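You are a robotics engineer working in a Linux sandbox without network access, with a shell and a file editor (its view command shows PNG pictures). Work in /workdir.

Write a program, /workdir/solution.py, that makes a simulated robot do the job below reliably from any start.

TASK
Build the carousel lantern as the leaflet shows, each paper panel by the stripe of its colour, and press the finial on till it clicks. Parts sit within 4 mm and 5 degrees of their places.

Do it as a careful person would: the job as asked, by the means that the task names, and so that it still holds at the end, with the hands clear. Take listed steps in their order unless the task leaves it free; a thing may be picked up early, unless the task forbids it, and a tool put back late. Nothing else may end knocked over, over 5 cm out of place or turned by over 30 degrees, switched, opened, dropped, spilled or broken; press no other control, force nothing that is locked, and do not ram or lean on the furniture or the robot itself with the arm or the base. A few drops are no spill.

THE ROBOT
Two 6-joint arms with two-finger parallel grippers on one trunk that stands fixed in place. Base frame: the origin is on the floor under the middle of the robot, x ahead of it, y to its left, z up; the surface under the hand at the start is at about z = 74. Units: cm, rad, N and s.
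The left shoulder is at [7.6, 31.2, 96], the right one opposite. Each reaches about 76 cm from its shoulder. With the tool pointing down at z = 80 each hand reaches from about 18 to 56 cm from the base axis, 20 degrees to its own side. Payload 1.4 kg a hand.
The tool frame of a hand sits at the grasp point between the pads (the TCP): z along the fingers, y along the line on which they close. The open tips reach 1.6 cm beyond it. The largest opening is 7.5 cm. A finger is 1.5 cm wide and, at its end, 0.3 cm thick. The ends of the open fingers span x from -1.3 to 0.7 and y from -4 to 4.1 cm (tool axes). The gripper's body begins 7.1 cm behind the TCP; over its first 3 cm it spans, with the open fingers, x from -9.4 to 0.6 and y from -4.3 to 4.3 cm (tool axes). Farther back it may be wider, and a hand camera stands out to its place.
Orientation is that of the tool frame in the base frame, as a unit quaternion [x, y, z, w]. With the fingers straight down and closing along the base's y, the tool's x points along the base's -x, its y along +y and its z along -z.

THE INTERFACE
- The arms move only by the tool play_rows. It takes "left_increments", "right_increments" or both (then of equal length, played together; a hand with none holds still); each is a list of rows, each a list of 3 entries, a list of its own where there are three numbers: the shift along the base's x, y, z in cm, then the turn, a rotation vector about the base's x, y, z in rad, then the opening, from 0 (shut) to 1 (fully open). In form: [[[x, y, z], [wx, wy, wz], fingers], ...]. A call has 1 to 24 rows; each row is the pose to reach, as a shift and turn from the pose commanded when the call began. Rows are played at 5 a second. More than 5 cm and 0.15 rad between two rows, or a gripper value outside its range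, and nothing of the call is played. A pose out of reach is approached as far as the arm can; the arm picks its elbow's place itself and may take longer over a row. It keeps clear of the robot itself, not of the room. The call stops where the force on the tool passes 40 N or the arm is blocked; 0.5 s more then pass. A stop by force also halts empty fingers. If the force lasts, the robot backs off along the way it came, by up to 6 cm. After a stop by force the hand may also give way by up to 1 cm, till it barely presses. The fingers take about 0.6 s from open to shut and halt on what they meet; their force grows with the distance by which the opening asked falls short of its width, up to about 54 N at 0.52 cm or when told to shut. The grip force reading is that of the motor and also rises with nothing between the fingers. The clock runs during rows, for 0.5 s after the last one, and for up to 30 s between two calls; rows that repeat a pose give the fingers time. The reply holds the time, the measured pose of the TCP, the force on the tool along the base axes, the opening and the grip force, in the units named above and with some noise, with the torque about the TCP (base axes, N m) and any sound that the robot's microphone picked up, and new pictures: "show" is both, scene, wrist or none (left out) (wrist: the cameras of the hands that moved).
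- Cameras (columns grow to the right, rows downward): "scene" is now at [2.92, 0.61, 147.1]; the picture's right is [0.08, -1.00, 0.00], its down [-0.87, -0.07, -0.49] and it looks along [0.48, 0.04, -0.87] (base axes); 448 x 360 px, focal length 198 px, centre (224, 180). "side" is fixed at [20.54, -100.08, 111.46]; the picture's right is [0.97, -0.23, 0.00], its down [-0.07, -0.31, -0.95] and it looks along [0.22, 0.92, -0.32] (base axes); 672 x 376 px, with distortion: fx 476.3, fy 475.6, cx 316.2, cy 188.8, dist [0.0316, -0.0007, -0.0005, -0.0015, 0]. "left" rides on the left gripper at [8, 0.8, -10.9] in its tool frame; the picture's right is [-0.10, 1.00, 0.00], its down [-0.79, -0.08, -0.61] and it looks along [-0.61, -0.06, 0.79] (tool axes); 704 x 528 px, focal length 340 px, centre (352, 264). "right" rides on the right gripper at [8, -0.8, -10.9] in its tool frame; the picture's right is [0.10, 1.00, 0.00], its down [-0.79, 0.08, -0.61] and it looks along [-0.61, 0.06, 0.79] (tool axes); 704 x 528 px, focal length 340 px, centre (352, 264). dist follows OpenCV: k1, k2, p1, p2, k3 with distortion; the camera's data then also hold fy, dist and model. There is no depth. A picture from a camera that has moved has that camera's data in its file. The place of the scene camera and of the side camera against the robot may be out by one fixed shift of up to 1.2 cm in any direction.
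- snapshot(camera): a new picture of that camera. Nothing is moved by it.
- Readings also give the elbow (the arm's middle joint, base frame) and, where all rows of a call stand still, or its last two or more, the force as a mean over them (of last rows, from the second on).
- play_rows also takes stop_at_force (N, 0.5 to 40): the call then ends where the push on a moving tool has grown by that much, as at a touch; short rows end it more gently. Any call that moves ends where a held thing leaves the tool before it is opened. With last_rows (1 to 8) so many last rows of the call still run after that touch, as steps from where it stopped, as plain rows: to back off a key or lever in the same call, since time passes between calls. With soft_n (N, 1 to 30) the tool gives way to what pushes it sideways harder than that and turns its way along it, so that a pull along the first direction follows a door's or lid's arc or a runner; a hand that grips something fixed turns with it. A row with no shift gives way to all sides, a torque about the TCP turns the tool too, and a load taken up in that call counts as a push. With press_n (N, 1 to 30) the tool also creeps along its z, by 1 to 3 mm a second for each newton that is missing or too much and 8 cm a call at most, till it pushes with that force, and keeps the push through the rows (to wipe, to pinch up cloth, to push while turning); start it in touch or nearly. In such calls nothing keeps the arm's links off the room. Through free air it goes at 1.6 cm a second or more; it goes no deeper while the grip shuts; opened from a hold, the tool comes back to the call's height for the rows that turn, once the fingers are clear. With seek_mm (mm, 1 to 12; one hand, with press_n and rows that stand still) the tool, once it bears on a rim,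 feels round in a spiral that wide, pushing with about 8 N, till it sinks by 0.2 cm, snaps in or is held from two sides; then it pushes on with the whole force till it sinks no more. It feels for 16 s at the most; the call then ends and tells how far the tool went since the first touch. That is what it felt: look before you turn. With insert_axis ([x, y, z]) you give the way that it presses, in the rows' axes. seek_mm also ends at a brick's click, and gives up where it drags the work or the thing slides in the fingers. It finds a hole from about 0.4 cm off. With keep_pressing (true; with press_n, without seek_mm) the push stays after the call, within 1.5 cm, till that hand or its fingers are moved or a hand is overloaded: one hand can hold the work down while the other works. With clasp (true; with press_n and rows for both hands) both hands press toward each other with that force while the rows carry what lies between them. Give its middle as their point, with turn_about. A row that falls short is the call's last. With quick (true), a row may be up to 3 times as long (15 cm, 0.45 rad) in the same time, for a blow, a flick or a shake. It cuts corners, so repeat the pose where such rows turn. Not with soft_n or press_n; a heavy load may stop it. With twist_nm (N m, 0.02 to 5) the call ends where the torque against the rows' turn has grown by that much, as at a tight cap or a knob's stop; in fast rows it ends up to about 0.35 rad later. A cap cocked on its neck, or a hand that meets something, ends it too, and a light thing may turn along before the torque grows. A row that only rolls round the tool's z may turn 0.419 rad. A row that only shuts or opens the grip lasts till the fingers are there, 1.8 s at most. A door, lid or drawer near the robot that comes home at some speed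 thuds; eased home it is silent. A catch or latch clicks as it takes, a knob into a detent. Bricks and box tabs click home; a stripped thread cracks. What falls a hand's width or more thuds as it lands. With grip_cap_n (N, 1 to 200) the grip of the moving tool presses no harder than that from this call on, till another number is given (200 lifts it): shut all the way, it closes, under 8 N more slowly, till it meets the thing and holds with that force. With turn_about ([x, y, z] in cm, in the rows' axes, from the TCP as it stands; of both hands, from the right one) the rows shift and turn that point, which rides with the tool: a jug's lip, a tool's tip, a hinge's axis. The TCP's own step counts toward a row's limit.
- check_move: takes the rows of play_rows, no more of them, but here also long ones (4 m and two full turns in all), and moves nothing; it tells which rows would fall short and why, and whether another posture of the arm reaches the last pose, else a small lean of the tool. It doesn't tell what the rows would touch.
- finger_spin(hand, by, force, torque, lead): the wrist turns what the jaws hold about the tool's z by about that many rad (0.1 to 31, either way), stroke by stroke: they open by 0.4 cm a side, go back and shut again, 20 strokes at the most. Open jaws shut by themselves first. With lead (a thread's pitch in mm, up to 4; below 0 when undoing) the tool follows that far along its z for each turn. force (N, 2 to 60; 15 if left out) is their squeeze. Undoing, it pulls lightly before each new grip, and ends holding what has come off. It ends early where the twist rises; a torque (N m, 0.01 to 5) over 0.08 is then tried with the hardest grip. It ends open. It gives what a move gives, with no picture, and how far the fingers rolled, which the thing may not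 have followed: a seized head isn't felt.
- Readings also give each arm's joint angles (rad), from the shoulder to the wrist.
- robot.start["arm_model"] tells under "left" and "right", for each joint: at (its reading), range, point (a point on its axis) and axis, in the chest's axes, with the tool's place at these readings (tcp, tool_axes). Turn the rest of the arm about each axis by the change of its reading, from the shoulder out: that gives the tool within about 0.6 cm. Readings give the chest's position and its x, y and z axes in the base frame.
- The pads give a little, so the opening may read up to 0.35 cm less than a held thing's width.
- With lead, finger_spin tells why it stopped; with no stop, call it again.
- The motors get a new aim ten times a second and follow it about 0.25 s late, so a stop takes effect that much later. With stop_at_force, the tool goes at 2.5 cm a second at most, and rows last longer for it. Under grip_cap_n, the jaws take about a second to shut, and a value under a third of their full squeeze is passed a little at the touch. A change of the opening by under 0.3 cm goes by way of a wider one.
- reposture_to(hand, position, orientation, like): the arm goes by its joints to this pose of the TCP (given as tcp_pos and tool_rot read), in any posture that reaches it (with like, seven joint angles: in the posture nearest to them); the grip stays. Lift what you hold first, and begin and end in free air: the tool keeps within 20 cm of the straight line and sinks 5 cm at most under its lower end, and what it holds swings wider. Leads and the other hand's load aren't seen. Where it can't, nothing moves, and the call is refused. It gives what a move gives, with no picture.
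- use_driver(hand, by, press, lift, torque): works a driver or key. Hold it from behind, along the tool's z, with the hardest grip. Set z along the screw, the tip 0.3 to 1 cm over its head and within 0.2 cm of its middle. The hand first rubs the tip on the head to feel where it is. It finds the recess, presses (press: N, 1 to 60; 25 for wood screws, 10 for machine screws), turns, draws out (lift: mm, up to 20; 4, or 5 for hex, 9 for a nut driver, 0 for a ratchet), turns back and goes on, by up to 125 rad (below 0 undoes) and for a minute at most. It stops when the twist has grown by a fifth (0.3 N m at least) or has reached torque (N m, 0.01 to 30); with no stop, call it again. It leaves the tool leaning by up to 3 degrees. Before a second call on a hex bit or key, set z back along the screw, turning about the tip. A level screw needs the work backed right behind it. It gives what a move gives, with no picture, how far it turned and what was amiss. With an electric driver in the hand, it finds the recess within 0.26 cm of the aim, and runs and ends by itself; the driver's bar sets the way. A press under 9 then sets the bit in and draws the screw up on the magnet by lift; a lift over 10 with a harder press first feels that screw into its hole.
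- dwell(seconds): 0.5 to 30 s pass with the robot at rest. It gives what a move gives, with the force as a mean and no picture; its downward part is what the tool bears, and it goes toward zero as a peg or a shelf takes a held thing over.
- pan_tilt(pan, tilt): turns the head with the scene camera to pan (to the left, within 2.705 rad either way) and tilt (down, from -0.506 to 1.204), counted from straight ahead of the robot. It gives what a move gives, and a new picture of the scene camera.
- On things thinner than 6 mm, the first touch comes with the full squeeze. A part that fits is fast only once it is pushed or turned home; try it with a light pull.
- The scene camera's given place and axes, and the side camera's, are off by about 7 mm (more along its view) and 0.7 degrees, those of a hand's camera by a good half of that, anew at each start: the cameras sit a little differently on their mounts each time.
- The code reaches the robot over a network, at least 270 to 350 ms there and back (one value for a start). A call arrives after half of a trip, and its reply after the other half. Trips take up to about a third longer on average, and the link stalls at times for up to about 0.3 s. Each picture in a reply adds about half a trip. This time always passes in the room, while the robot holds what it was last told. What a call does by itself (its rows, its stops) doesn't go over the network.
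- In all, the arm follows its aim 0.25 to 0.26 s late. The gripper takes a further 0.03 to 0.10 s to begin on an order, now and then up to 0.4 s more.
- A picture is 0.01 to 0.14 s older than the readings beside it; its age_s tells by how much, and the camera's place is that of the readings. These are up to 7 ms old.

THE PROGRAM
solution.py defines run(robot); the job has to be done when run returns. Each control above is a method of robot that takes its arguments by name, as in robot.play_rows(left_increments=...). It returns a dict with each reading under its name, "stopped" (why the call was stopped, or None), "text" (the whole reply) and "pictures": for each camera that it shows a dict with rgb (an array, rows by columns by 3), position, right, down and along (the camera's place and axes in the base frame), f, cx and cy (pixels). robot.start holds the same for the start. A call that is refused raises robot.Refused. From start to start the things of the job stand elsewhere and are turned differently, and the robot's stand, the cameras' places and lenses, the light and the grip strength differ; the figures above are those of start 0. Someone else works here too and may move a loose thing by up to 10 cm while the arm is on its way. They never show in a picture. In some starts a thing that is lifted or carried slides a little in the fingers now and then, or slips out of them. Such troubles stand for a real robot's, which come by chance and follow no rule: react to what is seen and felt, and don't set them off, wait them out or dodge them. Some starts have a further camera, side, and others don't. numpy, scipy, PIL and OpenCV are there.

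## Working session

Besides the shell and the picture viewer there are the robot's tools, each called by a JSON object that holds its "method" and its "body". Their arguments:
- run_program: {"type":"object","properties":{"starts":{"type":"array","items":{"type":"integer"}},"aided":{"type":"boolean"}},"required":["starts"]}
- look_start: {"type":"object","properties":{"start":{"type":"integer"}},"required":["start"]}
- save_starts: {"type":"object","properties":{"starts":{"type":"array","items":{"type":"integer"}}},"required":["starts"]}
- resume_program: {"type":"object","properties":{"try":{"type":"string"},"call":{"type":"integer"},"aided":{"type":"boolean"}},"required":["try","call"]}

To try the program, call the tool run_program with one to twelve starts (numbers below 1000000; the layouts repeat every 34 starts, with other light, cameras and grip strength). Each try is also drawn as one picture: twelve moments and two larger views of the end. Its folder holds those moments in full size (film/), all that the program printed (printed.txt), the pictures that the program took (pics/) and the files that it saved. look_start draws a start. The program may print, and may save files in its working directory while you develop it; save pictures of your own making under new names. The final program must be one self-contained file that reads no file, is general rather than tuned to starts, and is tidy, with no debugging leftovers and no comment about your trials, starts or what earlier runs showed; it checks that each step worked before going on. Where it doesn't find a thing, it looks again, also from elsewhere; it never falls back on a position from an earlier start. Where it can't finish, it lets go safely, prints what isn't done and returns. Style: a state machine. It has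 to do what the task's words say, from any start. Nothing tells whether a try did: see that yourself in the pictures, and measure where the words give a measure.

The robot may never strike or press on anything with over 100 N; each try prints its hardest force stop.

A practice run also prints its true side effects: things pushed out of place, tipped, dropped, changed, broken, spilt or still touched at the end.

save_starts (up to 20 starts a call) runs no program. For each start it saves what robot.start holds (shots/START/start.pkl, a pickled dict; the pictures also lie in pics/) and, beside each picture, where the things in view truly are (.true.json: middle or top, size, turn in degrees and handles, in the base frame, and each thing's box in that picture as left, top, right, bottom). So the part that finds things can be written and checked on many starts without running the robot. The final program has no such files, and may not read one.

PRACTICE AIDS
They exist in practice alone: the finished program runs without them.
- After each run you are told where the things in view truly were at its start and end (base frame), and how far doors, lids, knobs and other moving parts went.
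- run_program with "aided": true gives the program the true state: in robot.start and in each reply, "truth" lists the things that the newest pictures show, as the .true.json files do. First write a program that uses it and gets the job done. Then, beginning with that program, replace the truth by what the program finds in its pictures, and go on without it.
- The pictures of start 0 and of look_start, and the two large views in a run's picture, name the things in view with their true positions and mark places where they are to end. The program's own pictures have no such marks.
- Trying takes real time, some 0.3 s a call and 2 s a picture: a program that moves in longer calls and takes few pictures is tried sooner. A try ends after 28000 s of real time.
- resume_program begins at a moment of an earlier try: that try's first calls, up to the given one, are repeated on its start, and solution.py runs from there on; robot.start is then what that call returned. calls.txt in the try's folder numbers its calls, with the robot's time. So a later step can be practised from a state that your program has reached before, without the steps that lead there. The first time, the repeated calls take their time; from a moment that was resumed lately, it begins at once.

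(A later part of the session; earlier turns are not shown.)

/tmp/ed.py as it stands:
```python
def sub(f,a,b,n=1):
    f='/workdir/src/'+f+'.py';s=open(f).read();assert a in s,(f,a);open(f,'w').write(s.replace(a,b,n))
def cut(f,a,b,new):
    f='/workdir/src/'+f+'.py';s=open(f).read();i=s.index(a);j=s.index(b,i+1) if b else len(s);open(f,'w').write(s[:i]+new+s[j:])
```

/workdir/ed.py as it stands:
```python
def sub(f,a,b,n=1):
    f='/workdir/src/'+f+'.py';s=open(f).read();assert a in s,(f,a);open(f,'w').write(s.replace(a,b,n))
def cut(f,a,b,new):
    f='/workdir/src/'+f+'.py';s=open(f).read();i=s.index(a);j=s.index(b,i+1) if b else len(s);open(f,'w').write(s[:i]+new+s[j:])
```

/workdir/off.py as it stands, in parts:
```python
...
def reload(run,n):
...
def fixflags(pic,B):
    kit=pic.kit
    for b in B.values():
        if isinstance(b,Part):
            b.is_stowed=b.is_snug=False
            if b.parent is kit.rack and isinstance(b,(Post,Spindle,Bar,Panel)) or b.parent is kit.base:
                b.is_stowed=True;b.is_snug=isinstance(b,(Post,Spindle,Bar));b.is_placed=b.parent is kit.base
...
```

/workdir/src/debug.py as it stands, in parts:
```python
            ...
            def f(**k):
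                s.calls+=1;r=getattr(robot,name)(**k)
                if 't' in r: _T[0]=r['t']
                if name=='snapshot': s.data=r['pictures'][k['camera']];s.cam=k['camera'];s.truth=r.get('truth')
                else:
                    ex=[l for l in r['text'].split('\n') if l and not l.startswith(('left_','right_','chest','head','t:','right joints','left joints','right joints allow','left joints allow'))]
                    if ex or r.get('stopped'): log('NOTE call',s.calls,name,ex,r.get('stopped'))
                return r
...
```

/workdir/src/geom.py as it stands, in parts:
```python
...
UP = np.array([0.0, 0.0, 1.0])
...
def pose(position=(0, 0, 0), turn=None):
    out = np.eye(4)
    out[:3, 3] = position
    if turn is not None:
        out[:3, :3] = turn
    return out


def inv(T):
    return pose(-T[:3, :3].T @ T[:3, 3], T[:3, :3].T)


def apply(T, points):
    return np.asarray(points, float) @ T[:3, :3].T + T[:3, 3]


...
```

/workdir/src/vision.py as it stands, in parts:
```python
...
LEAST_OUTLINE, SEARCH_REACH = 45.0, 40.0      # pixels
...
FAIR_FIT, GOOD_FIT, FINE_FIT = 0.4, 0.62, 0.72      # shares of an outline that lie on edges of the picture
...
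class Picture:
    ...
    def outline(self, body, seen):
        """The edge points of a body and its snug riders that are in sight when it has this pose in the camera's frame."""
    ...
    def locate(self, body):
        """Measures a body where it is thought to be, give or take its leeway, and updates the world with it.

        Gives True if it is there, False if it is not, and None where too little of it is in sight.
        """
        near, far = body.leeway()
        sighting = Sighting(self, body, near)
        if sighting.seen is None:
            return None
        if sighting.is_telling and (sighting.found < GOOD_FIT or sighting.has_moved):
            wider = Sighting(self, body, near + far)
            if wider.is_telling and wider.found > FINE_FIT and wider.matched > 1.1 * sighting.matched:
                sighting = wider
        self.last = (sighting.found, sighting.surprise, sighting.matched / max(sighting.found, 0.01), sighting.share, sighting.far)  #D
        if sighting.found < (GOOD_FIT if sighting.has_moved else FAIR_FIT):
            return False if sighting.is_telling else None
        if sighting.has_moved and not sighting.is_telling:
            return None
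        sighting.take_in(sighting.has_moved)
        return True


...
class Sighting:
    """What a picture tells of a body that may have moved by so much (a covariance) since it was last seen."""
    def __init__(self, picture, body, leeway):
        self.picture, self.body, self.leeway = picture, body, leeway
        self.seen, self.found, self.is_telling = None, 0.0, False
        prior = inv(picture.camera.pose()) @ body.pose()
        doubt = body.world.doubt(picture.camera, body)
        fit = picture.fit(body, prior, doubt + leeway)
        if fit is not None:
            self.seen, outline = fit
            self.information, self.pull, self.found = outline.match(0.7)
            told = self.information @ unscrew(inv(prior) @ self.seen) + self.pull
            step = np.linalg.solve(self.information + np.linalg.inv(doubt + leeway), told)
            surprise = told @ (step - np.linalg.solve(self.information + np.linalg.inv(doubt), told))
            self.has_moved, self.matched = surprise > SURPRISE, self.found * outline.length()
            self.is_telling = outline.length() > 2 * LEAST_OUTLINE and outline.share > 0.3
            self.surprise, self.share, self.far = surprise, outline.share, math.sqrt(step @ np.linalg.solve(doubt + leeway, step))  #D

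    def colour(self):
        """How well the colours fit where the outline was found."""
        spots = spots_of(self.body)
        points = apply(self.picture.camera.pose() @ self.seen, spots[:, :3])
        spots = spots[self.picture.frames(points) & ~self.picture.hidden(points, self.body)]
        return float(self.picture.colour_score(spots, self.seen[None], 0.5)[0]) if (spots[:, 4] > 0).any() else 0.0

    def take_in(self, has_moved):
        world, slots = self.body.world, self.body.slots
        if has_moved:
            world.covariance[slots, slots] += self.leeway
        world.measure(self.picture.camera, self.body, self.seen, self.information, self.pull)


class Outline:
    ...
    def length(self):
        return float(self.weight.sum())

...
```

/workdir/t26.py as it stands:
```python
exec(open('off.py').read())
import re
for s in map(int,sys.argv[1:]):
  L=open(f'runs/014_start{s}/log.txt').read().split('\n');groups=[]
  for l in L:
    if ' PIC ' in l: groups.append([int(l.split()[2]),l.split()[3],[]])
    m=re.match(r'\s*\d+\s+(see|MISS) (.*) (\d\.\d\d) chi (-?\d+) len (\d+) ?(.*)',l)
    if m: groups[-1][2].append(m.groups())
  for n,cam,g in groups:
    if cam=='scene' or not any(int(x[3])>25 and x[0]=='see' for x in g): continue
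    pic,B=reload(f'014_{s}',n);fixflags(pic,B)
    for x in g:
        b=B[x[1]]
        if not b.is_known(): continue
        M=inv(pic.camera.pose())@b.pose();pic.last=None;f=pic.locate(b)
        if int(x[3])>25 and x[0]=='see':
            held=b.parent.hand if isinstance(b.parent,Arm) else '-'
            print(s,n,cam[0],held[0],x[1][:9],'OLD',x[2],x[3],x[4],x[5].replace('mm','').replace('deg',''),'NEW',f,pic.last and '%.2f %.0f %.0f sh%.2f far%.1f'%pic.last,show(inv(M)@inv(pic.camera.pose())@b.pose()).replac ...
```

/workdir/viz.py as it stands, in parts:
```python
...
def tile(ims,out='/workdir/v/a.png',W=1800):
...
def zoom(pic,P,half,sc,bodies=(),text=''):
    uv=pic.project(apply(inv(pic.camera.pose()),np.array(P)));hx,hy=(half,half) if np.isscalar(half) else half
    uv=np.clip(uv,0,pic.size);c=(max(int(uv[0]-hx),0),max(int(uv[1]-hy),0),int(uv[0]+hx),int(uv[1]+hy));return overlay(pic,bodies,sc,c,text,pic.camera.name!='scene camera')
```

```bash
cd /workdir; cat > /tmp/e2.py <<'EOF'
exec(open('/workdir/ed.py').read())
cut('vision','        if sighting.is_telling and (sighting.found <','        sighting.take_in(sighting.has_moved)','''        if sighting.is_telling and (sighting.found < GOOD_FIT or sighting.has_moved):
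            wider = Sighting(self, body, near + far)
            if wider.is_telling and wider.found > FINE_FIT and wider.matched > 1.1 * sighting.matched and wider.far < 4.5:
                sighting = wider
        self.last = (sighting.found, sighting.surprise, sighting.matched / max(sighting.found, 0.01), sighting.share, sighting.far)  #D
        if not sighting.is_telling and (sighting.has_moved or sighting.found < GOOD_FIT):
            return None
        if sighting.found < (GOOD_FIT if sighting.has_moved else FAIR_FIT):
            return False
''')
cut('vision','            self.is_telling = outline','    def colour(self)','''            self.far = math.sqrt(step @ np.linalg.solve(doubt + leeway, step))      # in standard deviations
            self.is_telling = outline.length() > LEAST_OUTLINE * (1.5 if outline.share > 0.3 else 11.0)
            self.surprise, self.share = surprise, outline.share  #D

''')
EOF
python /tmp/e2.py
export OMP_NUM_THREADS=1 OPENBLAS_NUM_THREADS=1
(python t26.py 0 1 2 3 4 5 > /tmp/a.txt 2>&1 &  python t26.py 7 10 12 14 18 23 > /tmp/b.txt 2>&1; wait)
cat > /tmp/f.py <<'EOF'
import re,numpy as np
n=0
for l in open('/tmp/a.txt').readlines()+open('/tmp/b.txt').readlines():
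    if 'NEW' not in l: print(l[:200]);continue
    o,w=l.split('NEW');f=lambda s:[np.array(x.split(),float) for x in re.findall(r'\[([^\]]*)\]',s)]
    O,W=f(o),f(w);big=lambda V:bool(V) and (np.abs(V[0]).max()>6 or np.abs(V[1]).max()>4)
    if big(O) or big(W): print(l.strip()[:190])
EOF
python /tmp/f.py; cat /tmp/a.txt /tmp/b.txt | grep -c 'NEW False'
```

```text
0 5 r - tray OLD 0.93 1159 212 [-0.4 -8.5 -0.1] [0.0 -0.0 -0.1] NEW None 0.54 62 206 sh0.16 far2.7
0 61 l l tea light OLD 0.83 110024 193 [5.3 7.2 41.9] [21.6 -2.8 -0.0] NEW True 0.79 0 277 sh0.72 far0.4 [0.0 -0.0 -0.0] [-0.0 -0.0 -0.0]
1 101 r - base OLD 0.68 1399 140 [19.5 7.5 0.1] [0.0 -0.1 0.0] NEW None 0.59 0 237 sh0.06 far0.2
1 102 r - base OLD 0.71 51 111 [9.6 3.8 0.4] [0.0 -0.1 -0.0] NEW None 0.44 1 176 sh0.04 far2.7
1 106 l - base OLD 0.87 479 850 [-21.9 -31.2 0.1] [-0.0 0.2 0.4] NEW True 0.85 474 851 sh0.38 far3.3 [-21.9 -31.3 0.0] [-0.0 0.1 0.5]
1 118 r - base OLD 0.83 1843 148 [16.7 22.7 0.2] [0.0 -0.1 1.7] NEW None 0.45 1 232 sh0.05 far0.7
1 121 l - base OLD 0.74 406 745 [-16.3 -21.3 0.1] [0.0 0.0 -1.4] NEW True 0.74 386 748 sh0.30 far2.1 [-16.2 -21.3 0.1] [0.0 0.0 -1.4]
1 253 l l blue pane OLD 0.68 41 271 [-3.7 8.5 -9.9] [3.7 0.0 -2.2] NEW True 0.86 0 239 sh0.34 far1.0 [-0.5 -0.2 -0.1] [-0.1 -0.4 -0.2]
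3 234 l l blue pane OLD 0.67 108 564 [1.2 21.0 4.1] [7.1 -0.9 1.5] NEW True 0.60 5 533 sh0.39 far0.4 [-0.0 -0.0 -0.0] [0.0 0.0 0.0]
3 235 r l blue pane OLD 0.90 35 499 [-2.0 -21.8 -1.6] [-7.0 0.9 -1.1] NEW True 0.90 33 544 sh0.68 far5.5 [-1.9 -21.8 -1.5] [-7.0 0.9 -1.2]
3 313 r r finial OLD 0.65 1895 128 [8.0 11.3 -8.3] [2.6 -1.3 0.1] NEW True 0.54 1 193 sh0.71 far0.2 [0.0 -0.0 -0.0] [-0.0 0.0 -0.1]
3 321 r r finial OLD 0.68 299 132 [4.3 6.1 -5.8] [0.4 -0.4 0.3] NEW True 0.48 0 185 sh0.76 far0.1 [0.0 0.0 -0.0] [0.0 0.0 -0.0]
3 345 r r finial OLD 0.74 52 120 [1.8 1.7 -5.1] [-5.4 3.2 0.5] NEW False 0.57 41 131 sh0.62 far0.8
4 262 r l red panel OLD 0.83 70 237 [7.4 11.4 -1.5] [5.0 -2.4 -0.0] NEW True 0.84 64 229 sh0.64 far5.4 [7.2 13.0 -1.4] [5.7 -2.3 0.0]
4 269 l r red panel OLD 0.98 652 792 [-0.0 -0.2 7.8] [1.0 -0.1 0.2] NEW True 0.98 629 790 sh0.60 far1.6 [0.3 -0.3 8.1] [1.0 -0.1 0.3]
4 285 l r red panel OLD 0.99 468 860 [-2.4 -8.2 1.8] [-1.1 0.1 -3.2] NEW True 0.98 655 859 sh0.72 far2.2 [-3.1 -7.8 1.5] [-0.9 0.1 -3.7]
4 326 l - rack OLD 0.72 37 154 [-0.6 -7.8 -0.1] [-0.0 0.0 0.2] NEW None 0.59 1 262 sh0.08 far1.6
4 333 r l yellow pa OLD 0.86 225 1133 [0.5 6.3 -0.5] [-0.1 -0.1 -0.0] NEW True 0.89 295 1135 sh0.91 far1.5 [-1.1 7.2 -0.8] [-0.1 0.2 0.3]
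5 54 r l tea light OLD 0.89 48 101 [0.0 1.3 -1.1] [4.1 1.6 -0.4] NEW True 0.82 21 100 sh0.67 far1.3 [-0.1 0.1 -0.2] [0.3 0.2 1.1]
5 271 r l green pan OLD 0.68 114 275 [0.4 -12.5 2.3] [-5.5 0.7 0.8] NEW True 0.66 64 268 sh0.62 far3.3 [0.2 -8.0 -2.1] [-3.2 0.7 0.7]
5 277 l r green pan OLD 0.99 485 925 [1.4 -12.7 -7.1] [-2.4 -0.5 -0.2] NEW True 0.99 470 928 sh0.78 far2.0 [1.3 -12.7 -7.1] [-2.4 -0.5 -0.2]
5 284 r r green pan OLD 0.85 118 221 [-1.6 8.8 -1.2] [3.6 0.5 -0.3] NEW True 0.84 20 213 sh0.56 far1.8 [-1.2 0.2 -0.1] [0.0 0.3 -0.3]
5 285 l r green pan OLD 0.98 176 880 [2.8 -12.8 0.5] [-4.0 -0.7 0.6] NEW True 0.95 167 880 sh0.83 far4.6 [2.7 -12.8 0.4] [-4.0 -0.7 0.5]
5 357 r l yellow pa OLD 0.85 32 260 [1.7 -7.0 -0.8] [-3.2 -0.2 0.6] NEW True 0.89 18 254 sh0.67 far1.9 [1.3 -0.4 -1.4] [-0.3 -0.0 0.4]
7 19 r r tea light OLD 0.77 54 257 [-0.7 -2.5 -0.2] [-5.5 1.9 0.1] NEW True 0.71 26 265 sh0.65 far1.9 [-0.6 -2.0 -0.7] [-4.2 1.4 0.1]
7 72 l l tea light OLD 0.83 507 163 [7.3 7.7 -3.0] [-2.4 -0.9 1.0] NEW True 0.78 24 180 sh0.48 far0.6 [-0.0 -0.0 0.0] [0.1 0.1 -0.2]
7 77 r l tea light OLD 0.88 344 120 [-8.1 -6.6 2.9] [-1.6 4.1 0.6] NEW True 0.89 318 121 sh0.59 far1.9 [-8.2 -6.6 2.9] [-1.6 4.3 -0.1]
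7 138 l - post 1 OLD 0.76 143 786 [-1.9 0.4 -1.7] [6.4 -1.8 -10.7] NEW True 0.82 199 718 sh0.88 far2.1 [-5.9 2.3 8.7] [5.6 -2.9 -11.9]
7 141 l l post 1 OLD 0.90 212 291 [9.2 1.9 -5.4] [0.4 0.6 1.1] NEW True 0.98 119 248 sh0.41 far1.9 [8.4 1.7 -3.7] [0.4 1.0 0.8]
7 165 r - rack OLD 0.88 266 2944 [8.6 0.5 -0.3] [-0.0 0.0 -0.5] NEW True 0.88 250 3018 sh0.59 far0.7 [8.5 0.3 -0.2] [-0.0 0.0 -0.4]
7 353 r - base OLD 0.89 110 268 [7.3 -0.2 -0.6] [-0.1 0.1 1.4] NEW None 0.53 1 250 sh0.06 far1.1
7 541 l - base OLD 0.75 714 400 [7.9 -5.7 0.3] [-0.0 -0.0 -0.9] NEW None 0.59 22 433 sh0.16 far2.3
7 549 r - base OLD 0.86 84 315 [6.1 0.2 -1.0] [-0.0 0.2 0.9] NEW None 0.58 1 327 sh0.09 far1.4
7 565 r r yellow pa OLD 0.92 88 199 [-0.1 -8.2 -1.8] [-2.5 0.1 0.0] NEW True 0.80 37 213 sh0.45 far0.8 [-0.1 -3.3 -0.2] [-1.4 0.1 0.0]
7 566 l r yellow pa OLD 0.93 66 1300 [2.2 10.1 3.6] [2.8 -0.4 -0.8] NEW True 0.86 15 1288 sh0.88 far2.4 [0.7 9.5 3.8] [2.7 0.0 -0.1]
7 585 r r yellow pa OLD 0.90 134 203 [0.6 -8.6 -0.0] [-3.6 0.1 0.1] NEW True 0.90 6 210 sh0.47 far1.5 [0.5 -0.1 0.1] [-0.0 0.1 0.0]
7 586 l r yellow pa OLD 0.86 109 1234 [-0.0 7.6 1.3] [3.7 0.0 -0.8] NEW True 0.86 95 1229 sh0.84 far2.5 [0.3 7.5 1.2] [3.7 -0.1 -0.6]
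7 600 r r yellow pa OLD 0.93 139 210 [-1.0 -6.8 -0.0] [-2.9 0.3 0.7] NEW True 0.90 28 211 sh0.48 far2.0 [-1.2 -0.3 -0.1] [-0.1 0.4 0.7]
7 601 l r yellow pa OLD 0.95 111 889 [0.3 7.4 0.8] [2.9 -0.0 -0.5] NEW True 0.94 118 899 sh0.89 far2.2 [0.6 7.5 0.5] [3.0 -0.3 -0.2]
7 645 l - base OLD 0.75 898 532 [-3.8 9.1 0.0] [-0.0 -0.0 2.9] NEW None 0.58 0 459 sh0.15 far0.3
7 646 r - base OLD 0.97 123 237 [-2.1 -12.1 0.6] [0.0 -0.1 -2.7] NEW None 0.44 1 206 sh0.06 far1.2
7 665 l - base OLD 0.66 944 453 [-3.7 8.0 2.0] [-0.1 -0.2 0.1] NEW None 0.53 10 368 sh0.13 far1.5
7 672 r - base OLD 0.80 66 814 [0.1 -9.2 0.5] [-0.0 -0.1 -1.0] NEW True 0.80 65 811 sh0.22 far0.9 [0.1 -9.2 0.4] [-0.0 -0.1 -1.0]
10 462 l l blue pane OLD 0.64 10220 163 [0.3 -17.1 -3.4] [-3.7 0.2 -1.6] NEW None 0.59 104 169 sh0.19 far3.5
10 463 r l blue pane OLD 0.90 1276 455 [3.1 16.9 4.6] [3.6 -2.1 1.4] NEW True 0.92 1172 444 sh0.49 far2.2 [3.1 16.9 4.5] [3.6 -2.0 1.4]
12 3 l - tray OLD 0.89 195 333 [-0.0 -7.5 -0.0] [0.0 -0.0 0.0] NEW True 0.89 183 324 sh0.49 far0.7 [-0.1 -7.6 -0.1] [0.0 0.0 0.0]
12 110 r r post 1 OLD 0.63 93 217 [0.3 -2.1 -13.2] [2.2 1.0 -1.4] NEW True 0.49 3 225 sh0.37 far2.2 [1.7 -0.2 -1.3] [0.2 -0.1 0.0]
12 303 r - base OLD 0.71 401 327 [-3.6 6.5 0.4] [-0.0 0.1 3.4] NEW None 0.58 10 327 sh0.10 far1.3
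12 334 r - base OLD 0.68 117 1388 [-2.1 -6.6 -1.2] [0.1 -0.1 1.4] NEW True 0.51 6 1349 sh0.37 far1.8 [0.5 0.6 0.8] [-0.1 0.0 0.3]
12 334 r l yellow pa OLD 0.72 55 904 [-7.0 2.0 0.4] [0.3 0.4 0.8] NEW False 0.32 7 849 sh0.88 far1.7
14 38 l - tray OLD 0.88 587 394 [-0.1 8.4 -0.0] [-0.0 -0.0 -0.0] NEW None 0.58 7 344 sh0.19 far1.2
14 40 r - tray OLD 0.89 346 328 [-0.1 -7.8 -0.0] [0.0 0.0 0.0] NEW None 0.50 2 347 sh0.13 far0.7
14 59 r - finial OLD 0.77 44 108 [-6.6 5.1 -2.9] [3.6 7.9 1.4] NEW True 0.54 1 131 sh0.79 far0.2 [0.0 -0.0 -0.0] [-0.0 0.0 0.0]
14 194 r l post 1 OLD 0.93 72 503 [-0.4 -7.0 -2.2] [-3.1 0.7 0.3] NEW True 0.84 26 521 sh0.70 far1.1 [1.8 -0.2 0.1] [-0.0 -0.4 -0.0]
14 195 l l post 1 OLD 0.85 54 745 [-2.9 6.9 1.4] [3.3 1.9 -0.4] NEW True 0.83 18 670 sh0.69 far4.6 [2.6 6.6 1.9] [3.1 -1.1 -0.9]
14 196 r l post 1 OLD 0.93 86 519 [3.7 -7.3 -1.6] [-3.4 -2.0 -0.2] NEW True 0.85 47 524 sh0.69 far2.1 [5.6 -0.6 1.6] [-0.2 -2.9 -0.1]
14 197 l l post 1 OLD 0.83 35 735 [-2.3 6.9 1.7] [3.4 1.3 -0.2] NEW True 0.77 12 647 sh0.71 far4.9 [2.9 6.7 1.9] [3.3 -1.2 -0.5]
14 249 r l post 1 OLD 0.89 99 485 [-1.7 -8.5 -3.4] [-3.7 1.0 0.4] NEW True 0.82 15 534 sh0.70 far0.7 [1.8 1.2 -0.3] [-0.0 -0.3 -0.3]
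14 250 l l post 1 OLD 0.80 45 637 [0.1 7.7 1.5] [3.7 0.4 -0.2] NEW True 0.79 26 730 sh0.71 far5.3 [0.0 7.7 1.5] [3.8 0.6 -0.2]
14 296 r l post 1 OLD 0.88 102 494 [2.5 -8.7 -1.9] [-4.1 -1.4 0.5] NEW True 0.80 36 515 sh0.70 far1.7 [5.1 -0.4 1.0] [-0.1 -2.7 0.1]
14 297 l l post 1 OLD 0.82 27 660 [0.4 8.1 2.5] [4.1 -0.1 -0.3] NEW True 0.80 19 648 sh0.71 far5.9 [3.7 7.9 2.4] [4.0 -1.5 -0.5]
14 310 r l post 1 OLD 0.93 56 505 [2.1 -6.1 0.0] [-2.7 -1.5 0.2] NEW True 0.94 65 505 sh0.69 far2.2 [1.5 -7.9 -0.4] [-3.7 -1.1 0.3]
14 411 l l green pan OLD 0.64 99 178 [-0.6 -13.7 -2.8] [-2.8 0.5 -0.9] NEW None 0.51 42 206 sh0.20 far1.6
14 412 r l green pan OLD 0.89 26 780 [0.3 13.3 2.0] [2.7 -0.3 0.9] NEW True 0.88 24 779 sh0.64 far4.5 [0.7 13.4 2.2] [2.7 -0.4 0.5]
14 435 r l red panel OLD 0.98 31 993 [-0.8 -11.0 -3.6] [-5.2 0.3 0.1] NEW True 0.98 34 986 sh0.72 far2.5 [-1.1 -11.1 -3.5] [-5.2 0.3 0.1]
14 500 r l blue pane OLD 0.75 1055 319 [-8.9 8.1 8.7] [2.6 4.6 2.8] NEW True 0.82 763 317 sh0.33 far3.1 [-7.3 7.0 9.3] [2.1 3.9 2.9]
14 522 l l blue pane OLD 0.66 142 341 [1.1 6.1 -0.7] [2.8 -0.2 -0.7] NEW None 0.48 73 263 sh0.26 far3.7
14 523 r l blue pane OLD 0.95 325 684 [-0.0 -8.3 0.8] [-3.1 0.2 0.5] NEW True 0.94 299 715 sh0.67 far2.3 [-0.1 -8.3 0.8] [-3.1 0.2 0.4]
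14 613 l - tray OLD 0.77 151 568 [-0.9 8.1 -0.0] [0.0 0.0 0.1] NEW True 0.69 4 465 sh0.58 far1.3 [-0.6 -0.2 0.5] [-0.0 0.0 -0.0]
18 270 l r green pan OLD 0.98 307 928 [-1.2 6.1 -1.9] [0.2 0.1 0.5] NEW True 0.98 284 928 sh0.72 far5.6 [-1.1 6.1 -1.9] [0.3 0.1 0.5]
18 358 r l yellow pa OLD 0.80 695 1208 [-5.6 -26.4 -1.0] [-0.0 1.7 -0.7] NEW False 0.32 2 1195 sh0.84 far0.7
18 383 l - base OLD 0.66 314 243 [15.9 2.9 -0.2] [-0.1 -0.0 -0.9] NEW None 0.59 1 130 sh0.02 far2.6
18 386 r - base OLD 0.88 193 657 [-17.6 -0.8 -0.5] [-0.0 0.0 1.7] NEW False 0.39 4 670 sh0.30 far3.3
18 389 r l yellow pa OLD 0.87 219 1013 [1.3 -11.8 5.0] [-4.3 -0.1 0.4] NEW True 0.87 217 1003 sh0.86 far3.0 [1.2 -11.8 5.0] [-4.3 -0.1 0.3]
18 390 l l yellow pa OLD 0.66 133 235 [-0.0 9.0 -2.6] [3.7 -0.1 -0.3] NEW True 0.71 0 147 sh0.29 far0.4 [-0.1 -0.1 -0.1] [-0.0 0.0 -0.1]
18 391 r l yellow pa OLD 0.89 126 1019 [0.4 -8.7 4.5] [-3.6 -0.1 0.1] NEW True 0.88 124 1022 sh0.88 far2.2 [0.3 -8.7 4.5] [-3.6 -0.1 0.1]
18 394 l l yellow pa OLD 0.65 179 229 [-0.0 11.1 -3.3] [4.1 -0.1 -0.2] NEW True 0.68 0 148 sh0.28 far0.3 [-0.0 -0.0 -0.1] [-0.0 0.0 -0.1]
18 395 r l yellow pa OLD 0.91 103 1005 [0.5 -10.3 4.9] [-4.0 -0.1 0.3] NEW True 0.89 101 1005 sh0.87 far2.5 [0.5 -10.3 4.9] [-3.9 -0.2 0.3]
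18 396 l - base OLD 0.67 158 152 [16.5 -14.4 0.1] [-0.0 -0.0 8.3] NEW None 0.54 2 89 sh0.01 far2.2
18 401 l - base OLD 0.70 146 811 [-16.3 19.6 1.0] [-0.1 -0.1 -7.8] NEW True 0.44 0 555 sh0.44 far3.8 [-3.3 3.6 -4.6] [0.3 0.2 -1.0]
23 307 l l yellow pa OLD 0.64 125 258 [-0.8 64.8 -4.9] [28.4 -0.0 -3.6] NEW True 0.74 2 120 sh0.28 far2.1 [0.4 4.1 -2.9] [2.0 -0.3 -1.1]
23 344 l - tray OLD 0.74 1103 124 [-0.6 -64.7 0.3] [-0.0 0.0 0.2] NEW None 0.57 1 67 sh0.08 far0.6
23 350 l - tray OLD 0.80 214 110 [-1.1 37.9 -0.2] [0.0 -0.0 0.8] NEW None 0.48 1 97 sh0.15 far0.8
23 351 l - tray OLD 0.78 167 1307 [1.8 26.1 -0.3] [0.0 -0.0 -1.1] NEW True 0.50 8 1273 sh0.52 far1.4 [0.3 -0.5 -0.1] [0.0 -0.0 -0.6]
15
```

```bash
cd /workdir; diff -r src old/src4 | head -120
```

```text
diff -r src/debug.py old/src4/debug.py
34c34
<         if f is not None: log('    see' if f else '    MISS',body.name,'%.2f chi %.0f len %.0f sh %.2f far %.1f'%self.last,show(inv(M)@inv(self.camera.pose())@body.pose()) if f else '')
---
>         if f is not None: log('    see' if f else '    MISS',body.name,'%.2f chi %.0f len %.0f'%self.last,show(inv(M)@inv(self.camera.pose())@body.pose()) if f else '')
diff -r src/vision.py old/src4/vision.py
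24,25c24
< FAIR_FIT, GOOD_FIT, FINE_FIT = 0.4, 0.62, 0.72      # shares of an outline that lie on edges of the picture
< NEAREST = 6.5                                 # nearer edges are not used
---
> FAIR_FIT, GOOD_FIT = 0.4, 0.62                # shares of an outline that lie on edges of the picture
138a138,139
>         points = apply(seen, edges[:, :3])
>         edges = edges[self.inside(self.project(points)) & (points[:, 2] > 3.0)]
140,143c141
<         points, whole = apply(seen, edges[:, :3]), np.linalg.norm(edges[:, 3:6], axis=1).sum()
<         edges = edges[self.inside(self.project(points)) & (np.linalg.norm(points, axis=1) > NEAREST) & (points[:, 2] > 3.0)]
<         edges = edges[~self.hidden(apply(self.camera.pose() @ seen, edges[:, :3]), body)]
<         return Outline(self, edges, seen, np.linalg.norm(edges[:, 3:6], axis=1).sum() / max(whole, 1e-6))
---
>         return Outline(self, edges[~self.hidden(apply(self.camera.pose() @ seen, edges[:, :3]), body)], seen)
169c167
<             outline = Outline(self, outline.edges, seen, outline.share)
---
>             outline = Outline(self, outline.edges, seen)
181c179
<         if sighting.is_telling and (sighting.found < GOOD_FIT or sighting.has_moved):
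---
>         if sighting.found < GOOD_FIT or sighting.has_moved:
183c181
<             if wider.is_telling and wider.found > FINE_FIT and wider.matched > 1.1 * sighting.matched and wider.far < 4.5:
---
>             if wider.found > max(GOOD_FIT, sighting.found + 0.08) and wider.length > 0.6 * sighting.length:
185,186c183,184
<         self.last = (sighting.found, sighting.surprise, sighting.matched / max(sighting.found, 0.01), sighting.share, sighting.far)  #D
<         if not sighting.is_telling and (sighting.has_moved or sighting.found < GOOD_FIT):
---
>         self.last = (sighting.found, sighting.surprise, sighting.length)  #D
>         if sighting.has_moved and sighting.length < 2 * LEAST_OUTLINE:
205c203
<         self.seen, self.found, self.is_telling = None, 0.0, False
---
>         self.seen, self.found = None, 0.0
213,218c211,214
<             step = np.linalg.solve(self.information + np.linalg.inv(doubt + leeway), told)
<             surprise = told @ (step - np.linalg.solve(self.information + np.linalg.inv(doubt), told))
<             self.has_moved, self.matched = surprise > SURPRISE, self.found * outline.length()
<             self.far = math.sqrt(step @ np.linalg.solve(doubt + leeway, step))      # in standard deviations
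<             self.is_telling = outline.length() > LEAST_OUTLINE * (1.5 if outline.share > 0.3 else 11.0)
<             self.surprise, self.share = surprise, outline.share  #D
---
>             self.jump = (np.linalg.solve(self.information + np.linalg.inv(doubt + leeway), told)
>                          - np.linalg.solve(self.information + np.linalg.inv(doubt), told))
>             self.has_moved, self.length = told @ self.jump > SURPRISE, outline.length()
>             self.surprise = told @ self.jump  #D
237,238c233,234
<     def __init__(self, picture, edges, seen, share):
<         self.picture, self.edges, self.share = picture, edges, share      # share: how much of the body is in sight
---
>     def __init__(self, picture, edges, seen):
>         self.picture, self.edges = picture, edges
250d245
<         self.flaw = np.square(0.012 * picture.focal / points[:, 2])      # the shape's own error, in square pixels
321c316
<         weight = self.weight * self.sure / (1 + (self.miss / (0.6 * width)) ** 2) ** 2 / (4.0 * (0.35 ** 2 + self.flaw))
---
>         weight = self.weight * self.sure / (1 + (self.miss / (0.6 * width)) ** 2) ** 2 / (4.0 * 0.35 ** 2)
325,326c320
<         common = 0.25 ** 2 + np.bincount(self.number, self.flaw) / np.bincount(self.number)
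<         total = (rows.T * weight) @ rows - (shared.T / (np.bincount(self.number, weight) + 1 / common)) @ shared
---
>         total = (rows.T * weight) @ rows - (shared.T / (np.bincount(self.number, weight) + 1 / 0.25 ** 2)) @ shared
```

```bash
cd /workdir; export OMP_NUM_THREADS=1 OPENBLAS_NUM_THREADS=1; python - <<'EOF'
exec(open('/workdir/ed.py').read())
sub('vision','''            if wider.is_telling and wider.found > FINE_FIT and wider.matched > 1.1 * sighting.matched and wider.far < 4.5:
''','''            better = 1.1 if wider.far < 4.5 else 2.0
            if wider.is_telling and wider.found > FINE_FIT and wider.matched > better * sighting.matched:
''')
sub('vision','self.seen, self.found, self.is_telling = None, 0.0, False','self.seen, self.found, self.far, self.is_telling = None, 0.0, 0.0, False')
EOF
grep -n "finial" runs/014_start3/log.txt | grep -E "see|MISS|FOUND" | awk '{print $1,$2,$3,$4,$8}' | tail -40 | tr '\n' ';'; echo; for s in 2 4 5 10 12; do awk '/ PIC /{p=$3" "$4} /see finial/{printf "%s:%s/%s ", p,$4,$8}' runs/014_start$s/log.txt; echo; done
```

```text
1598:1094 MISS finial 0.22 131;1609:1104 see finial 0.58 183;1614:1109 MISS finial 0.55 189;1618:1109 MISS finial 0.10 161;1623:1112 MISS finial 0.53 184;1627:1112 MISS finial 0.09 167;1633:1115 MISS finial 0.55 186;1637:1115 MISS finial 0.14 166;1642:1119 see finial 0.59 183;1646:1119 MISS finial 0.15 170;1652:1122 see finial 0.66 129;1656:1122 MISS finial 0.11 135;1670:1137 see finial 0.59 182;1675:1141 see finial 0.59 181;1679:1141 MISS finial 0.11 166;1684:1144 see finial 0.63 188;1688:1144 MISS finial 0.27 171;1694:1147 see finial 0.57 188;1698:1147 MISS finial 0.26 170;1703:1150 see finial 0.55 183;1707:1150 MISS finial 0.22 172;1713:1155 see finial 0.61 185;1717:1155 MISS finial 0.33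 172;1722:1160 see finial 0.60 189;1726:1160 MISS finial 0.19 175;1732:1163 see finial 0.70 130;1736:1163 MISS finial 0.16 159;1749:1181 see finial 0.56 187;1754:1186 see finial 0.56 184;1758:1186 MISS finial 0.09 166;1763:1189 MISS finial 0.50 184;1767:1189 MISS finial 0.28 172;1772:1192 see finial 0.60 185;1776:1192 MISS finial 0.16 174;1782:1197 see finial 0.57 185;1786:1197 MISS finial 0.28 171;1791:1202 see finial 0.61 186;1795:1202 MISS finial 0.17 175;1801:1206 see finial 0.72 126;1805:1206 MISS finial 0.22 133;
3 left:0.61/54 4 left:0.99/117 157 left:0.88/140 344 right:0.69/149 345 right:0.62/176 346 right:0.74/248 347 right:0.83/182 348 right:0.81/184 350 right:0.58/179 351 right:0.62/185 352 left:0.81/106 353 right:0.48/182 354 left:0.62/99 355 right:0.47/181 356 left:0.53/102 357 right:0.56/184 358 left:0.68/93 359 right:0.45/178 360 left:0.62/101 361 right:0.48/181 362 left:0.55/104 363 right:0.44/179 364 left:0.52/108 365 right:0.59/179 366 left:0.67/94 367 right:0.42/177 368 left:0.48/101 369 right:0.48/163 370 left:0.60/178 371 left:0.73/113 372 right:0.59/114 
16 right:0.97/169 394 right:0.63/126 395 right:0.79/214 396 right:0.86/266 397 right:0.78/202 398 right:0.81/205 400 right:0.75/206 401 right:0.74/208 402 left:0.85/61 403 right:0.69/207 404 left:0.89/62 405 right:0.68/202 406 left:0.79/59 407 right:0.65/204 408 left:0.87/60 409 right:0.67/203 410 left:0.86/61 411 right:0.70/204 412 left:0.82/59 413 right:0.69/206 414 left:0.79/58 415 right:0.63/199 416 left:0.86/58 417 right:0.55/204 419 right:0.62/173 420 left:0.87/96 421 left:0.87/89 422 right:0.54/109 
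3 left:0.87/79 414 right:0.72/170 415 right:0.74/211 416 right:0.68/169 417 right:0.76/190 419 right:0.87/199 420 right:0.88/197 421 left:0.49/85 422 right:0.77/198 423 left:0.65/73 424 right:0.81/195 426 right:0.72/194 427 left:0.65/64 428 right:0.74/199 429 left:0.57/70 430 right:0.81/195 431 left:0.67/75 432 right:0.52/190 433 left:0.46/74 434 right:0.65/196 435 left:0.69/59 436 right:0.62/217 437 left:0.61/150 438 left:0.76/102 439 right:0.77/102 
4 left:0.72/201 11 right:0.68/161 413 left:0.93/115 468 right:0.91/123 519 right:0.60/67 520 right:0.64/175 521 right:0.52/216 522 right:0.54/133 523 right:0.63/191 525 right:0.63/192 526 right:0.57/187 527 left:0.96/91 528 right:0.79/195 529 left:0.96/91 530 right:0.80/196 531 left:0.97/90 532 right:0.69/193 533 left:0.98/90 534 right:0.70/139 535 left:0.90/91 536 right:0.60/176 537 left:0.91/184 545 left:0.85/104 546 right:0.56/107 
7 right:0.96/73 392 right:0.75/188 393 right:0.73/188 394 right:0.74/267 395 right:0.91/196 396 right:0.93/191 398 right:0.49/191 399 right:0.46/190 401 right:0.41/191 403 right:0.48/190 405 right:0.44/193 410 left:0.59/110 411 left:0.74/121 412 right:0.57/118 
```

```bash
cd /workdir; export OMP_NUM_THREADS=1 OPENBLAS_NUM_THREADS=1; cat > t27.py <<'EOF'
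exec(open('off.py').read())
ims=[]
for run,n in [('014_2',346),('014_2',350),('014_2',352),('014_2',370),('014_4',396),('014_4',420),('014_10',527),('014_10',537),('014_10',525),('014_12',398),('014_5',419),('014_5',437)]:
    pic,B=reload(run,n);fixflags(pic,B);f=B['finial'];r=pic.locate(f)
    d=np.linalg.norm(apply(inv(pic.camera.pose()),f.pose()[:3,3]));half=int(340*2.9/d);sc=150/half
    c=apply(f.pose(),2*UP)
    ims+= [zoom(pic,c,half,sc,[],f'{run} {n}'),zoom(pic,c,half,sc,[f],'%s %.2f'%(r,pic.last[0]))]
tile(ims,W=1830)
EOF
python t27.py >/dev/null
```

```text
(no output)
```

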